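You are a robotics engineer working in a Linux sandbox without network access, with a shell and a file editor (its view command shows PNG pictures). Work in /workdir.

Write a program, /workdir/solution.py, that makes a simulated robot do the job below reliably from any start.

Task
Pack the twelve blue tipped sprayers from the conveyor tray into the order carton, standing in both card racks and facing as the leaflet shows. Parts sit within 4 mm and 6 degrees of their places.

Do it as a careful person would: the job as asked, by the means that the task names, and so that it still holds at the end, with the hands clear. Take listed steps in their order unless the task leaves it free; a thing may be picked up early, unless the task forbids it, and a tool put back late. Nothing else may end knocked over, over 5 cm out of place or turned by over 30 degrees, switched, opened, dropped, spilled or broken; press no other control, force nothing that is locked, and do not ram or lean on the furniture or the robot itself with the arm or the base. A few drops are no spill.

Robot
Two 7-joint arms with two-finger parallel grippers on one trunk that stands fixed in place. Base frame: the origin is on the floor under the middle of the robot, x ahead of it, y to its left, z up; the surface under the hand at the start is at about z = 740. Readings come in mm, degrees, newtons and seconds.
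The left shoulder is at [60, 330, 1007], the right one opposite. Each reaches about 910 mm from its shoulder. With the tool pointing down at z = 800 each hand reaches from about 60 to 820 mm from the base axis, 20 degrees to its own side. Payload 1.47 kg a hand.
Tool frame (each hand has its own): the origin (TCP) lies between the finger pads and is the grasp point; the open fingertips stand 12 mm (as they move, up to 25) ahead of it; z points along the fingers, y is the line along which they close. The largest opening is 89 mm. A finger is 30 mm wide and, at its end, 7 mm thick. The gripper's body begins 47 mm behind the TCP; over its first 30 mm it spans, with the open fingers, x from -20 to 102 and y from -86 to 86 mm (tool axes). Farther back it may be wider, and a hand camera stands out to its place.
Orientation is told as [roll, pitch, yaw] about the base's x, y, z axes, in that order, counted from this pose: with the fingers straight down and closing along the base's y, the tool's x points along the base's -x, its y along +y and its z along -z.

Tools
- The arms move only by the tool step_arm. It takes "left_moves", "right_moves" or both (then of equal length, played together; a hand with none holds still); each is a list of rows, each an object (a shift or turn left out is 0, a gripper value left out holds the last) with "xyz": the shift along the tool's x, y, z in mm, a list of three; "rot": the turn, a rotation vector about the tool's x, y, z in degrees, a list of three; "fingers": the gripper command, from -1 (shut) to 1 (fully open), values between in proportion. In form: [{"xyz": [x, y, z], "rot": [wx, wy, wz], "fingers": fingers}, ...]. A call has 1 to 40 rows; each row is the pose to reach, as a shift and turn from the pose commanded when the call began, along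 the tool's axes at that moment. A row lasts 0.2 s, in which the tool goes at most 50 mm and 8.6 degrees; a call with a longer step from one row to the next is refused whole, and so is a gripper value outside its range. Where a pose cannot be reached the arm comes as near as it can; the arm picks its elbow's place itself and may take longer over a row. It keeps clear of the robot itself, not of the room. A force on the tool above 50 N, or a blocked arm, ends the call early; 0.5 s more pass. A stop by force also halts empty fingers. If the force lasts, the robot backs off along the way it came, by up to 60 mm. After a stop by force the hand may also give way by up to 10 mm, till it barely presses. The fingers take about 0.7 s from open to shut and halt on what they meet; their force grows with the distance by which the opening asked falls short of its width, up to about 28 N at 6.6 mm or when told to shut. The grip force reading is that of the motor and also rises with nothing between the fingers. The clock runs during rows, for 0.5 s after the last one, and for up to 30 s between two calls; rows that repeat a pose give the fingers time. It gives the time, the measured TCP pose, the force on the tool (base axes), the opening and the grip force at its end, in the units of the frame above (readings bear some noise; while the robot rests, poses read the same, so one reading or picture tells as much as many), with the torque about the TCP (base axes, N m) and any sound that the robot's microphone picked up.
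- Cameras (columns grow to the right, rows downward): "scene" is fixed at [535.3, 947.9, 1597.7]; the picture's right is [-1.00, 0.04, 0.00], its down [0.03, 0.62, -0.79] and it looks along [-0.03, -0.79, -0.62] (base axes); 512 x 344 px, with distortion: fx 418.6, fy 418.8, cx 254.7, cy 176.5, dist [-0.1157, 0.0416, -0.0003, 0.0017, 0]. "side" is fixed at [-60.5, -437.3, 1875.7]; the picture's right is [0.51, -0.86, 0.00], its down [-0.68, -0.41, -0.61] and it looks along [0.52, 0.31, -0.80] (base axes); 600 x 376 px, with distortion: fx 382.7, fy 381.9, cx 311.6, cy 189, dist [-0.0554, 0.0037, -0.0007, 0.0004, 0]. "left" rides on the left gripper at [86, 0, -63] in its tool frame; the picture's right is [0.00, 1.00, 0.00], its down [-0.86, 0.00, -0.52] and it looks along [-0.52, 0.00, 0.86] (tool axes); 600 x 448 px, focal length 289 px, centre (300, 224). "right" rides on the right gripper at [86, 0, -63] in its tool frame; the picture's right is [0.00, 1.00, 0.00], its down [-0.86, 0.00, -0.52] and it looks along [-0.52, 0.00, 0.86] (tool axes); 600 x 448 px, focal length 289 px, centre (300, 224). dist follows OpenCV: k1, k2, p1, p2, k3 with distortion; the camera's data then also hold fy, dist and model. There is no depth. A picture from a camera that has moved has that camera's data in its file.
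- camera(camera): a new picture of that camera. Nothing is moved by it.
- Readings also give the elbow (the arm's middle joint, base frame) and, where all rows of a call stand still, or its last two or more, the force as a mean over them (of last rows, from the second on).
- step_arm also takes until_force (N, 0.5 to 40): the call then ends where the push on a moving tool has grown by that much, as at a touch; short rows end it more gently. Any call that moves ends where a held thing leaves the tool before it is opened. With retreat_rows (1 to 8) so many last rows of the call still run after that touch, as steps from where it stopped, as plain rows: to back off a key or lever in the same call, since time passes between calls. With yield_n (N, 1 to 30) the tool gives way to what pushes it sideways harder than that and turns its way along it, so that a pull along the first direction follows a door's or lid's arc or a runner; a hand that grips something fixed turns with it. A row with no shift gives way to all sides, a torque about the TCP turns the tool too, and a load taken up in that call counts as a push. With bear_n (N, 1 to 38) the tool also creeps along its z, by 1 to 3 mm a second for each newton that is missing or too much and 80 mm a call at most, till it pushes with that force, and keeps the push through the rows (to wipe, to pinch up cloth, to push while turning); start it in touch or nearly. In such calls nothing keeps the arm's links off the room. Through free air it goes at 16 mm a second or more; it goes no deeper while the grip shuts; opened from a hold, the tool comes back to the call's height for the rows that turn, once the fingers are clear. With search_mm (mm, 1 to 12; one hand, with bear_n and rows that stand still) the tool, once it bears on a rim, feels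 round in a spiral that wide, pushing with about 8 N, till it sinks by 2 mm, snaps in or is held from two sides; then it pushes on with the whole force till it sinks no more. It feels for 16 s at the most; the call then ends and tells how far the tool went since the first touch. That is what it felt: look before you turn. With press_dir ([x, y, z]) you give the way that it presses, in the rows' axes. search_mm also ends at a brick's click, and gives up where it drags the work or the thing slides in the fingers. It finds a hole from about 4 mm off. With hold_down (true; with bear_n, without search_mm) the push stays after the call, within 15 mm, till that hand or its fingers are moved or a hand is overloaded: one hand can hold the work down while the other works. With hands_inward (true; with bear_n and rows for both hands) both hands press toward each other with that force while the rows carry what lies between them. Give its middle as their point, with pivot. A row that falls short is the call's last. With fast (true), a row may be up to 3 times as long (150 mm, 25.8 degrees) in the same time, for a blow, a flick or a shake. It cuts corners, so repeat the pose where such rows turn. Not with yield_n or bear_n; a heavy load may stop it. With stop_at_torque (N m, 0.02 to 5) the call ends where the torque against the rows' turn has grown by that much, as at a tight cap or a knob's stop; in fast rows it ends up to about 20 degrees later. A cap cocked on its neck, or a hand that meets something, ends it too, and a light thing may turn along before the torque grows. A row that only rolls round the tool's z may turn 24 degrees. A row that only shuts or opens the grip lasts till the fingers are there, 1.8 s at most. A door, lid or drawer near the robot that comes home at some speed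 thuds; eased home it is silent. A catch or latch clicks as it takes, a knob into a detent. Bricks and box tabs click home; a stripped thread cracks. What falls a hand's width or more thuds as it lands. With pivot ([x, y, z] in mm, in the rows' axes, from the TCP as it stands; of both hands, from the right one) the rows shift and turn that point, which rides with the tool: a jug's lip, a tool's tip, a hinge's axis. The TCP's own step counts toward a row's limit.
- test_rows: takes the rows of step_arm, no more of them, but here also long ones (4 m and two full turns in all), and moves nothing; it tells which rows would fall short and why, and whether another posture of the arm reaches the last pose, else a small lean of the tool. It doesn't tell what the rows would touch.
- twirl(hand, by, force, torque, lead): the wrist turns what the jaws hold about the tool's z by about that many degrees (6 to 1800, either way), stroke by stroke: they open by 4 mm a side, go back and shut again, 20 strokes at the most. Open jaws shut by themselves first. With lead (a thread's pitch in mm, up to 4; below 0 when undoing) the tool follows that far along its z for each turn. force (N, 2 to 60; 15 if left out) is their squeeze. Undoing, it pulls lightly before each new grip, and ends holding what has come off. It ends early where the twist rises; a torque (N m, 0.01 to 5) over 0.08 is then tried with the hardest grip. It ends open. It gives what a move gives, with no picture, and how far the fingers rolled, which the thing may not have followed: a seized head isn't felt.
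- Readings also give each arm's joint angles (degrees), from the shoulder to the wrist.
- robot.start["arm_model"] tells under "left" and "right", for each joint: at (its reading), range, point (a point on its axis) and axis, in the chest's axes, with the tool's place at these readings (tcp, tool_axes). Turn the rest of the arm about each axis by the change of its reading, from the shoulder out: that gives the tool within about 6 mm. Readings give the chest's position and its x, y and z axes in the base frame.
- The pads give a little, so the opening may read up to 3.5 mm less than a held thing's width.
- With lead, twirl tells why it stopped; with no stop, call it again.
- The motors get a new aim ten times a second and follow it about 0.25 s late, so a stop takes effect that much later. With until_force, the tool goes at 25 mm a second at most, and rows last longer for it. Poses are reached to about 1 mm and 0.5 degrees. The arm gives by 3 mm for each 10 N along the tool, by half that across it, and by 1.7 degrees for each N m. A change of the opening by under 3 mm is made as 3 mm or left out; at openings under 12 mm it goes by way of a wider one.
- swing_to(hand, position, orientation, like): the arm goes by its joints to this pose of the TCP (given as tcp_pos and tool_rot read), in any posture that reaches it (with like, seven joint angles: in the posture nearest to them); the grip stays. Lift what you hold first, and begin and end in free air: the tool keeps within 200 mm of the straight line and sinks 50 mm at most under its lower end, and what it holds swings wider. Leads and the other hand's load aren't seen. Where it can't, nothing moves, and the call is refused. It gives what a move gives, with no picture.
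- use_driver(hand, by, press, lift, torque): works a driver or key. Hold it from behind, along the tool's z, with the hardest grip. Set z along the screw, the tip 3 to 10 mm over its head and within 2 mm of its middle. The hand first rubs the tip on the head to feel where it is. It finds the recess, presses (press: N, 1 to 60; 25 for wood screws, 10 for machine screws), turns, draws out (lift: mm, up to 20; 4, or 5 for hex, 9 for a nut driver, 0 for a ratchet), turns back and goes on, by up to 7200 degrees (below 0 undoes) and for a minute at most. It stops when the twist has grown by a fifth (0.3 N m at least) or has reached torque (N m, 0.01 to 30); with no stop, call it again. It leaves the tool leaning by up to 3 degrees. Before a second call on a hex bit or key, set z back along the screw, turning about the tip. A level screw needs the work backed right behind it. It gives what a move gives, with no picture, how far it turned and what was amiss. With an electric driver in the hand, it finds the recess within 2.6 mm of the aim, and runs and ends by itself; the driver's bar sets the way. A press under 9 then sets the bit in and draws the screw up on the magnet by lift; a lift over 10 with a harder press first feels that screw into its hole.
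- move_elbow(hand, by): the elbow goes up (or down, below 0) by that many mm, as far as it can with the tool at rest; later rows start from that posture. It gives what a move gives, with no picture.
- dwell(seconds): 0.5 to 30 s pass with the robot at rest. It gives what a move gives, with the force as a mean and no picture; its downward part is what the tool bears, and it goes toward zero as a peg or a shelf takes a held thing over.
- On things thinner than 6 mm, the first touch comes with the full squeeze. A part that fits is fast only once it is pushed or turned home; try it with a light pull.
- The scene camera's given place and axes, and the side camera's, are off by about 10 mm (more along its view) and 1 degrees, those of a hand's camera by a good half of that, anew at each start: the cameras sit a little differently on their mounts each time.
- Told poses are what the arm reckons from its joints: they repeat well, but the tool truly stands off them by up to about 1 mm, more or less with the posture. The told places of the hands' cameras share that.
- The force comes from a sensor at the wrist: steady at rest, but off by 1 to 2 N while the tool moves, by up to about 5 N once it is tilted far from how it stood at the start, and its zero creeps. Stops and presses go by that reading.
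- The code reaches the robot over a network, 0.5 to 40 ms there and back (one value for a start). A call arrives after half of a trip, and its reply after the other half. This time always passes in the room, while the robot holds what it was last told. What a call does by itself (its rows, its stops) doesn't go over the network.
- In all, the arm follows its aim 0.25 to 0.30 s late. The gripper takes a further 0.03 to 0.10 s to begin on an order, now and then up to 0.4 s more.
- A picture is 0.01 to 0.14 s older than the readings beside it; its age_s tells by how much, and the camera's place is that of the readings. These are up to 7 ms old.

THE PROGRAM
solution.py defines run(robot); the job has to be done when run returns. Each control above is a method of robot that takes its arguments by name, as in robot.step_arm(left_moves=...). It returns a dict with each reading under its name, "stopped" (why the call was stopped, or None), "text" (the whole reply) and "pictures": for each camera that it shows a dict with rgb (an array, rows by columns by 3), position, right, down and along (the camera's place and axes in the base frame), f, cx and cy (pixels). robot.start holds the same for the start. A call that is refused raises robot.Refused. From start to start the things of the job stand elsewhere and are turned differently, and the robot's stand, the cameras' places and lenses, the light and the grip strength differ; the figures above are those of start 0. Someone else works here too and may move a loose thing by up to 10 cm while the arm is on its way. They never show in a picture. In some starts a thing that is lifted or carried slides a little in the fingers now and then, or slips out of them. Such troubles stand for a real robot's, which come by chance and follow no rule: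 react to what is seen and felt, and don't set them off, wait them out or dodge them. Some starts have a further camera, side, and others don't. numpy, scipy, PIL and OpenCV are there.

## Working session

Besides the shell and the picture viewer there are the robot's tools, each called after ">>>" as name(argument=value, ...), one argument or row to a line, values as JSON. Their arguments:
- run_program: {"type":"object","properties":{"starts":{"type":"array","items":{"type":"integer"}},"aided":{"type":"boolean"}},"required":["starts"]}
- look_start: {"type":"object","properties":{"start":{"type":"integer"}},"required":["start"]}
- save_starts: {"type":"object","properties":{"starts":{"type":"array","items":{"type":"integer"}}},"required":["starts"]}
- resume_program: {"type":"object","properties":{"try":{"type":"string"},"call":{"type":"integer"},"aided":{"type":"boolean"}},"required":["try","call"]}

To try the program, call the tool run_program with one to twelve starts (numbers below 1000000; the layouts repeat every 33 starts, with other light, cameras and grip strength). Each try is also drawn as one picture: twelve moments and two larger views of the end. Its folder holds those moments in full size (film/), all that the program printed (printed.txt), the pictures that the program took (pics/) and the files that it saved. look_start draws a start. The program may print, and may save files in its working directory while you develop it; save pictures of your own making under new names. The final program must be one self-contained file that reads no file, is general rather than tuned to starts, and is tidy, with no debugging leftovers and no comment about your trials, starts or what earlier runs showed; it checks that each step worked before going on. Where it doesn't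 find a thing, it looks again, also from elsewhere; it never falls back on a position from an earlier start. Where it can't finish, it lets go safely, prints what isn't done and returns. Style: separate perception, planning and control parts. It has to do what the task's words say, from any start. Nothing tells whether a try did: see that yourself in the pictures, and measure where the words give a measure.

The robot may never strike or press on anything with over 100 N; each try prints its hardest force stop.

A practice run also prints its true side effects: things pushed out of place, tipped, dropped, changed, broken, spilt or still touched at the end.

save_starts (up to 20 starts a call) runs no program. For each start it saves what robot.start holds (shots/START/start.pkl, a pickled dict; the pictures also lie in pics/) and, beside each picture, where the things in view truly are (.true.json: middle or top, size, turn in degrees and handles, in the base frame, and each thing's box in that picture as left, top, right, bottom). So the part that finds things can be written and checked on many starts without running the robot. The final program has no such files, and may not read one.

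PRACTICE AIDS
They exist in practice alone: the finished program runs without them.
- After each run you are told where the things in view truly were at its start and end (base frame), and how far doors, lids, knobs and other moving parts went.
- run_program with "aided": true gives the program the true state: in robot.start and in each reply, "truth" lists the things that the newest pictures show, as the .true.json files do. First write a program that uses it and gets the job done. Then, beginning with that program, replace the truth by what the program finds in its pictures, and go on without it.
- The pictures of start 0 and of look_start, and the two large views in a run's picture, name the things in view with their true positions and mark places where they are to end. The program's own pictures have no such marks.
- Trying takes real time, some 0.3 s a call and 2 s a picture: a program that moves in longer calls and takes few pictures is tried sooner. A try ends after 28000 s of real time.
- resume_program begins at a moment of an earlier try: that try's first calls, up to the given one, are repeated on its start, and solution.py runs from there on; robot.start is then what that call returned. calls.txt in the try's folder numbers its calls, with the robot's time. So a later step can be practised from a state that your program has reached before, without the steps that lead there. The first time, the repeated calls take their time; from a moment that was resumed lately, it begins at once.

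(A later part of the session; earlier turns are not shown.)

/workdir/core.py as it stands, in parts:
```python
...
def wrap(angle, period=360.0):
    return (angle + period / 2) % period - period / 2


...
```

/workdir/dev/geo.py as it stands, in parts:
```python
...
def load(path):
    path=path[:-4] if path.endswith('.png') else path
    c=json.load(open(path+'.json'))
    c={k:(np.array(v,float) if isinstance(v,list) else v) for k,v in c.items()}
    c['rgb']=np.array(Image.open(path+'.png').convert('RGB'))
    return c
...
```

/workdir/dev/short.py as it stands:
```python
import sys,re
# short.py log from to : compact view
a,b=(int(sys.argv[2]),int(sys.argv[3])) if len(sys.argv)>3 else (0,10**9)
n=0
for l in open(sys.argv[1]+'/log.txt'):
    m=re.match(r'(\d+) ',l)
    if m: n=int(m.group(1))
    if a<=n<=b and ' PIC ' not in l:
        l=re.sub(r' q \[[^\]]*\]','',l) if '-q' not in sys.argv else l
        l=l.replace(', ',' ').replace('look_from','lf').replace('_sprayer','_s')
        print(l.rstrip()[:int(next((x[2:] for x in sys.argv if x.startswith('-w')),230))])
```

```bash
cd /workdir && V=1 python dev/t_mount2.py runs/015_start7 | tail -7; python dev/short.py runs/015_start7 74 92 -w220 -q
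```

```text
[[ 0.29  0.02 -0.59  0.34 -0.02  0.03]
 [ 0.05 -0.34 -0.25  0.18  0.17 -0.07]
 [-0.22  0.27  0.58 -0.31 -0.01 -0.03]
 [-0.22  0.05  0.39 -0.24 -0.34  0.02]
 [ 0.04 -0.08 -0.07 -0.17  0.20 -0.08]
 [ 0.08  0.07 -0.17  0.22  0.02  0.03]]
015_start7 l 0.5 0.3 [-1.38  3.38 -9.60 -0.11  0.12 -0.39] 1.00 1.0s held y,yaw [-0.06  0.53]
74 t108 r move<rise<lower_rack 5 [537.0 -48.8 1040.2] [0.0 0.4 -89.9] F [0.2 0.2 -0.2] op 24.1 q [21 15 11 86 -3 79 -58]
75 t110 r move<lf<racks_in_carton 6 [516.8 -51.0 1056.3] [0.2 24.9 -90.2] F [0.0 0.1 0.0] op 24.1 q [12 2 10 105 25 65 -76]
    > find_racks 0.1s [537.9 -47.5 820.0 | -0.0 -0.0 0.0] err [0.9 0.5 0. ] yaw 0.0 tilt 0.0/0; [538.1 49.6 820.0 | -0.0 -0.0 0.1] err [1.1 0.6 0. ] yaw 0.1 tilt 0.0/0
77 t113 r go_home<pack_racks 0 [440.7 -469.0 1100.4] [0.2 25.0 -89.8] F [0.2 0.4 0.0] op 24.1 q [-14 -5 -18 101 20 97 -122]
78 t116 l move<lf<calibrate 12 [514.9 50.3 1066.9] [-0.1 25.0 89.7] F [-1.2 0.4 -0.8] op 88.9 q [15 2 7 103 25 67 -76]
      aim-err [ 1.2  1.5 -0.3 -0.   0.   0.3]
80 t118 l move<lf<calibrate 8 [437.4 67.9 1031.8] [0.5 32.2 135.2] F [-0.7 0.2 -0.5] op 88.9 q [13 -25 18 141 27 34 -32]
      aim-err [-0.1  0.9 -1.5 -0.4  0.2 -0.2]
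82 t120 l move<lf<calibrate 9 [473.8 -0.0 1061.5] [0.3 11.9 179.7] F [-0.2 0.1 0.2] op 88.9 q [-4 3 47 102 -11 68 46]
      aim-err [-1.3  0.2 -1.8 -0.4 -0.1  0.3]
84 t122 l move<lf<calibrate 7 [413.0 -59.1 1067.6] [0.2 24.7 -145.1] F [0.7 0.4 0.2] op 88.9 q [14 13 50 92 -34 85 104]
      aim-err [-0.5 -0.9 -1.9 -0.2 -0.3  0.1]
86 t125 l move<lf<calibrate 9 [446.9 87.5 1017.4] [0.4 25.2 160.1] F [-0.4 0.1 -0.5] op 88.9 q [14 -22 18 138 3 38 11]
      aim-err [-0.7  0.6 -1.7 -0.4  0.2 -0.1]
88 t128 l move<lf<calibrate 13 [533.7 20.7 1043.7] [0.0 10.3 74.8] F [-0.6 0.1 -0.3] op 88.9 q [22 15 8 87 8 76 -77]
      aim-err [ 1.2  1.5 -1.  -0.   0.3  0.2]
    > find_mount 0.8s [0.6 1.3 -10.3 | -0.6 -0.3 -0.4][-0.65 -0.25 -0.38]
90 t130 l go_home 0 [439.4 451.3 1100.9] [-0.4 25.0 90.0] F [-0.9 0.7 -0.3] op 88.9 q [-12 -7 -18 104 20 95 -120]
91 t132 l move<lf<find_in_tray 5 [526.4 371.3 1096.2] [-0.2 24.8 89.9] F [-0.8 0.3 -0.5] op 88.9 q [-6 2 -12 95 24 90 -109]
    > find_upright_ss 2.1s 12
        [633.8 397.9 850.0 | -0.0 0.0 -93.1] err [-0.7  0.9  0. ] yaw -0.1 tilt 0.0/0
        [633.5 310.4 850.0 | -0.0 0.0 -94.1] err [-1.1  0.4  0. ] yaw -0.1 tilt 0.0/0
        [412.4 397.8 850.0 | 0.0 0.0 -93.6] err [-2.1  0.8  0. ] yaw 0.4 tilt 0.0/0
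        [578.5 398.0 850.0 | 0.0 0.0 -90.9] err [-1.6  1.   0. ] yaw 0.1 tilt 0.0/0
        [467.6 397.9 850.0 | -0.0 0.0 -87.0] err [-2.   0.9 -0. ] yaw -0.0 tilt 0.0/0
        [467.9 310.1 850.0 | -0.0 -0.0 -88.0] err [-1.8  0.1  0. ] yaw -0.0 tilt 0.0/0
        [578.4 310.2 850.0 | -0.0 -0.0 -92.0] err [-1.8  0.3  0. ] yaw 0.0 tilt 0.0/0
        [413.3 223.2 850.0 | 0.0 0.0 -86.6] err [-1.3  0.2 -0. ] yaw 0.4 tilt 0.0/0
        [633.4 223.4 850.0 | -0.0 -0.0 -86.1] err [-1.1  0.4  0. ] yaw -0.1 tilt 0.0/0
        [468.1 223.3 850.0 | -0.0 -0.0 -88.8] err [-1.7  0.3  0. ] yaw 0.2 tilt 0.0/0
        [523.1 310.1 850.0 | -0.0 -0.0 -89.8] err [-1.9  0.1  0. ] yaw 0.2 tilt 0.0/0
        [523.3 223.3 850.0 | 0.0 -0.0 -90.8] err [-1.9  0.3  0. ] yaw 0.2 tilt 0.0/0
```

```bash
cd /workdir && cat > dev/final_err.py <<'EOF'
import sys,json; sys.path[:0]=['.','dev']
from core import *
np.set_printoptions(precision=1,suppress=True,linewidth=220,sign=' ',floatmode='fixed')
for run in sys.argv[1:]:
    ds=[json.loads(l) for l in open(run+'/pictruth.jsonl')]
    last=None;C={}
    print(run)
    for d in ds:
        for t in d['truth'] or []:
            if 'flap' in t['name'] and t.get('pivot'): C[t['name'][13:-5]]=t['pivot']
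        if 'left' not in C or 'right' not in C: continue
        c=(np.array(C['left'])+C['right'])[:2]/2
        R=sorted([(t['centre'][1]-c[1],t['centre'][0]-c[0],wrap(t['yaw']+90,180)) for t in d['truth'] if 'rack' in t['name'] and abs(t['centre'][1]-c[1])<70 and t['centre'][2]<817])
        s=(tuple(c),[(x,round(y-np.sign(y)*48.5,1),a) for y,x,a in R])
        if len(R)==2 and s!=last: print('  ',d['n'],d['tag'][:2],'carton',c,'racks',np.array(s[1]).tolist());last=s
EOF
python dev/final_err.py runs/015_start{0,7,17} runs/014_start3; grep -h fit_carton runs/015_start{0,7,17}/log.txt runs/014_start3/log.txt; python - <<'EOF'
import json
d=json.loads(open('/workdir/runs/015_start17/pictruth.jsonl').readlines()[30])
for t in d['truth']:
    if 'sprayer' not in t['name']: print(t)
EOF
```

```text
runs/015_start0
   78 ['look', 'look_from'] carton [ 635.0 -150.0] racks [[0.0, -0.5, 0.0], [-1.0, -0.5, 0.0]]
   144 ['look', 'look_from'] carton [ 635.5 -150.0] racks [[0.5, -0.5, 0.0], [-1.5, -1.5, 0.0]]
   176 ['look', 'look_from'] carton [ 636.0 -150.0] racks [[0.0, -0.5, 0.0], [-2.0, -1.5, 0.0]]
   312 ['look', 'look_from'] carton [ 635.5 -150.0] racks [[-0.5, -0.5, 0.0], [-2.5, -1.5, 0.0]]
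   340 ['look', 'grip_sprayer'] carton [ 635.5 -150.0] racks [[-0.5, -0.5, 0.0], [-2.5, -2.5, 0.0]]
   344 ['look', 'look_from'] carton [ 635.0 -150.0] racks [[0.0, -0.5, 0.0], [-2.0, -2.5, 0.0]]
   354 ['look', 'look_from'] carton [ 635.0 -150.0] racks [[-2.0, -1.5, 0.0], [-2.0, -2.5, 0.0]]
   378 ['look', 'look_from'] carton [ 635.0 -150.0] racks [[0.0, -0.5, 0.0], [-2.0, -2.5, 0.0]]
   476 ['look', 'look_from'] carton [ 634.5 -150.0] racks [[-1.5, -0.5, 0.0], [-2.5, -2.5, 0.0]]
   488 ['look', 'look_from'] carton [ 634.0 -150.0] racks [[-1.0, -0.5, 0.0], [-2.0, -2.5, 0.0]]
runs/015_start7
   76 ['look', 'look_from'] carton [ 535.0    0.0] racks [[2.0, 0.5, 0.0], [2.0, 0.5, 0.0]]
   122 ['look', 'look_from'] carton [ 535.0    0.0] racks [[2.0, 0.5, 0.0], [2.0, 1.5, 0.0]]
   171 ['look', 'look_from'] carton [ 535.5    0.5] racks [[2.5, 1.0, 0.0], [2.5, 2.0, 0.0]]
   213 ['look', 'look_from'] carton [ 536.0    1.0] racks [[2.0, 0.5, 0.0], [2.0, 1.5, 0.0]]
   229 ['look', 'look_from'] carton [ 536.0    1.0] racks [[1.0, 0.5, 0.0], [2.0, 1.5, 0.0]]
   315 ['look', 'look_from'] carton [ 536.0    1.0] racks [[1.0, 0.5, 0.0], [1.0, 1.5, 0.0]]
   392 ['look', 'look_from'] carton [ 536.0    1.0] racks [[1.0, 0.5, 0.0], [-2.0, 1.5, 0.0]]
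   428 ['look', 'look_from'] carton [ 535.5    1.0] racks [[1.5, 0.5, 0.0], [-2.5, 1.5, 0.0]]
   452 ['look', 'look_from'] carton [ 535.5    1.0] racks [[-1.5, 0.5, 0.0], [-2.5, 1.5, 0.0]]
   474 ['look', 'look_from'] carton [ 535.5    1.0] racks [[-1.5, 1.5, 0.0], [-2.5, 1.5, 0.0]]
   496 ['look', 'look_from'] carton [ 535.5    1.0] racks [[-1.5, 1.5, 0.0], [-1.5, 1.5, 0.0]]
   562 ['look', 'look_from'] carton [ 534.5    1.0] racks [[-1.5, 1.5, 0.0], [-2.5, 1.5, 0.0]]
   574 ['look', 'look_from'] carton [ 534.0    1.0] racks [[-1.0, 1.5, 0.0], [-2.0, 1.5, 0.0]]
   579 ['look', 'set_down'] carton [ 534.0    1.0] racks [[-1.0, 0.5, 0.0], [-2.0, 1.5, 0.0]]
runs/015_start17
   74 ['look', 'look_from'] carton [535.0 -50.5] racks [[1.0, -1.0, 0.0], [0.0, -2.0, 0.0]]
   77 ['look', 'look_from'] carton [535.0 -51.0] racks [[1.0, -0.5, 0.0], [0.0, -1.5, 0.0]]
   130 ['look', 'look_from'] carton [535.5 -51.0] racks [[1.5, -0.5, 0.0], [0.5, -1.5, 0.0]]
   163 ['look', 'look_from'] carton [536.0 -51.0] racks [[1.0, -0.5, 0.0], [0.0, -2.5, 0.0]]
   263 ['look', 'look_from'] carton [536.0 -51.0] racks [[1.0, -1.5, 0.0], [0.0, -2.5, 0.0]]
   305 ['look', 'look_from'] carton [536.0 -51.0] racks [[1.0, -1.5, 0.0], [-1.0, -3.5, 0.0]]
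   333 ['look', 'grip_sprayer'] carton [536.0 -51.0] racks [[1.0, -1.5, 0.0], [0.0, -4.5, 0.0]]
   371 ['look', 'look_from'] carton [536.0 -51.0] racks [[2.0, -1.5, 0.0], [0.0, -4.5, 0.0]]
   393 ['look', 'look_from'] carton [536.0 -51.0] racks [[2.0, -1.5, 0.0], [1.0, -4.5, 0.0]]
   505 ['look', 'look_from'] carton [535.0 -51.0] racks [[2.0, -1.5, 0.0], [1.0, -4.5, 0.0]]
runs/014_start3
   81 ['look', 'look_from'] carton [ 585.5 -100.0] racks [[1.5, -1.5, 0.0], [-0.5, 0.5, 0.0]]
   131 ['look', 'look_from'] carton [ 585.5 -100.0] racks [[1.5, -1.5, 0.0], [0.5, 0.5, 0.0]]
   158 ['look', 'look_from'] carton [ 585.5 -100.5] racks [[2.5, -1.0, 0.0], [1.5, 1.0, 0.0]]
   192 ['look', 'look_from'] carton [ 585.5 -100.0] racks [[2.5, -1.5, 0.0], [1.5, 1.5, 0.0]]
   201 ['look', 'look_from'] carton [ 586.0 -100.0] racks [[2.0, -1.5, 0.0], [2.0, 0.5, 0.0]]
   213 ['look', 'set_down'] carton [ 586.0 -100.5] racks [[2.0, -1.0, 0.0], [2.0, 1.0, 0.0]]
   231 ['look', 'look_from'] carton [ 586.0 -100.0] racks [[1.0, -0.5, 0.0], [2.0, 1.5, 0.0]]
   324 ['look', 'look_from'] carton [ 586.0 -100.0] racks [[1.0, -0.5, 0.0], [1.0, 1.5, 0.0]]
   372 ['look', 'look_from'] carton [ 586.0 -100.0] racks [[1.0, -0.5, 0.0], [2.0, 1.5, 0.0]]
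   448 ['look', 'thread_tube'] carton [ 586.0 -100.0] racks [[0.0, 0.5, 0.0], [2.0, 1.5, 0.0]]
   465 ['look', 'look_from'] carton [ 586.0 -100.0] racks [[0.0, 0.5, 0.0], [1.0, 1.5, 0.0]]
   504 ['look', 'look_from'] carton [ 586.0 -100.0] racks [[0.0, 0.5, 0.0], [-1.0, 1.5, 0.0]]
   512 ['look', 'grip_sprayer'] carton [ 586.0 -100.0] racks [[0.0, 0.5, 0.0], [0.0, 1.5, 0.0]]
   533 ['look', 'look_from'] carton [586.0 -99.5] racks [[0.0, 0.0, 0.0], [-2.0, 1.0, 0.0]]
   541 ['look', 'grip_sprayer'] carton [586.0 -99.5] racks [[0.0, 0.0, 0.0], [0.0, 1.0, 0.0]]
   564 ['look', 'look_from'] carton [586.0 -99.5] racks [[0.0, 0.0, 0.0], [-2.0, 1.0, 0.0]]
   618 ['look', 'look_from'] carton [586.0 -99.5] racks [[0.0, 0.0, 0.0], [-1.0, 1.0, 0.0]]
   628 ['look', 'look_from'] carton [585.5 -99.0] racks [[0.5, -0.5, 0.0], [-0.5, 0.5, 0.0]]
   696 ['look', 'look_from'] carton [586.0 -99.5] racks [[2.0, 0.0, 0.0], [-1.0, 1.0, 0.0]]
    > fit_carton 0.0s [635.0 -150.2 746.0 | 0.0 0.0 -0.0][('right flap', [635.0, -253.0, 890.0]), ('left flap', [635.0, -47.0, 890.0])]
    > fit_carton 0.0s [536.4 0.2 746.0 | -0.0 -0.0 0.0][('right flap', [535.0, -103.0, 890.0])]
    > fit_carton 0.0s [536.4 -51.6 746.0 | 0.0 0.0 -0.1][('right flap', [535.0, -153.0, 890.0])]
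    > fit_carton 0.0s [585.6 -99.5 746.0 | -0.0 0.0 0.3][('right flap', [585.0, -203.0, 890.0]), ('left flap', [585.0, 3.0, 890.0])]
{'name': 'card rack', 'centre': [535.0, -4.0, 815.0], 'size': [94.0, 316.0, 138.0], 'yaw': -90.0, 'tilt': 0, 'foot_top_z': [746.0, 884.0]}
{'name': 'card rack', 'centre': [536.0, -100.0, 815.0], 'size': [94.0, 316.0, 138.0], 'yaw': 90.0, 'tilt': 0, 'foot_top_z': [746.0, 884.0]}
```

View /workdir/runs/015_start17/film.png

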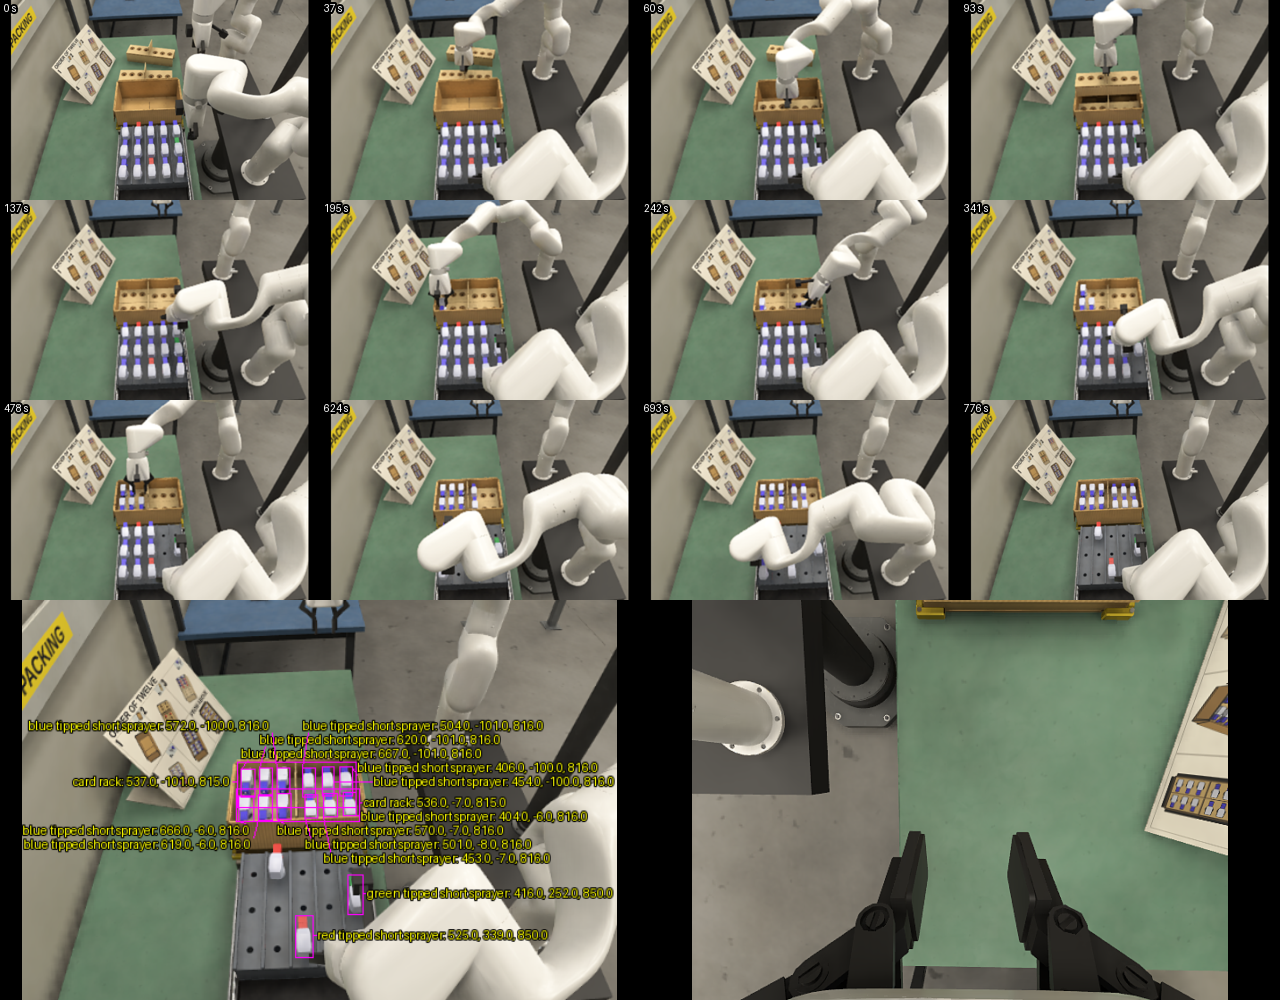

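```bash
cd /workdir && cp -r src src_015 && python - <<'EOF'
import json,glob,numpy as np
for s in range(20):
    T={}
    for f in glob.glob(f'shots/{s}/pics/*.true.json'):
        d=json.load(open(f)); d=d if isinstance(d,list) else d.get('things',d)
        for t in d: T[(t['name'],tuple(t.get('centre') or t.get('pivot') or ()))]=t
    piv=[t['pivot'] for t in T.values() if 'flap' in t['name'] and t.get('pivot') and ('left' in t['name'] or 'right' in t['name'])]
    sp=np.array([t['centre'] for t in T.values() if 'sprayer' in t['name']])
    print(s,piv,'tray',sp[:,:2].min(0),sp[:,:2].max(0),[(t['centre'][:2],round((t['yaw']+180)%180-90)) for t in T.values() if 'rack' in t['name']], len(glob.glob(f'shots/{s}/pics/*side.png')))
EOF
```

```text
0 [[635.0, -253.0, 890.0]] tray [512.  83.] [734. 259.] [([626.0, -359.0], -6), ([635.0, -612.0], -44)] 1
1 [[585.0, -103.0, 890.0]] tray [464. 215.] [686. 389.] [([620.0, -228.0], 4), ([561.0, -444.0], -19)] 1
2 [[585.0, -97.0, 890.0]] tray [464.  15.] [686. 189.] [([665.0, -406.0], 5), ([710.0, -587.0], 15)] 1
3 [[585.0, -203.0, 890.0]] tray [464. 115.] [686. 289.] [([624.0, -288.0], -8), ([582.0, -582.0], 43)] 1
4 [[585.0, -153.0, 890.0]] tray [463. 168.] [686. 344.] [([627.0, -285.0], 17), ([663.0, -487.0], 8)] 1
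5 [] tray [464.  15.] [686. 189.] [([609.0, -454.0], 15), ([571.0, -648.0], 9)] 1
6 [[585.0, -97.0, 890.0]] tray [467.  62.] [688. 237.] [([566.0, -381.0], 6), ([586.0, -619.0], -8)] 1
7 [] tray [414. 215.] [635. 389.] [([611.0, -185.0], 0), ([523.0, -405.0], 7)] 1
8 [[585.0, -253.0, 890.0]] tray [464.  65.] [686. 239.] [([560.0, -394.0], 3), ([542.0, -554.0], -4)] 1
9 [] tray [564. 115.] [786. 289.] [([684.0, -341.0], -8), ([723.0, -520.0], 1)] 1
10 [] tray [564. 165.] [786. 339.] [([683.0, -261.0], -3), ([691.0, -424.0], 4)] 1
11 [] tray [464. 165.] [685. 339.] [([585.0, -299.0], -4), ([559.0, -531.0], 19)] 1
12 [] tray [464.  65.] [686. 239.] [([562.0, -362.0], 1), ([576.0, -531.0], 6)] 1
13 [] tray [464.  65.] [686. 239.] [([609.0, -325.0], -2), ([574.0, -506.0], -16)] 1
14 [[685.0, -153.0, 890.0]] tray [564. 165.] [786. 339.] [([698.0, -289.0], -1), ([716.0, -444.0], -6)] 1
15 [[585.0, -153.0, 890.0]] tray [464. 165.] [686. 339.] [([601.0, -246.0], 7), ([630.0, -419.0], 5)] 1
16 [] tray [464. 115.] [686. 289.] [([608.0, -312.0], 8), ([603.0, -496.0], -12)] 1
17 [] tray [414. 165.] [636. 339.] [([552.0, -264.0], -4), ([518.0, -498.0], -15)] 1
18 [[635.0, -253.0, 890.0]] tray [514.  65.] [736. 239.] [([683.0, -383.0], -21), ([673.0, -611.0], 13)] 1
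19 [] tray [564. 115.] [786. 289.] [([727.0, -338.0], 1), ([667.0, -484.0], -11)] 1
```

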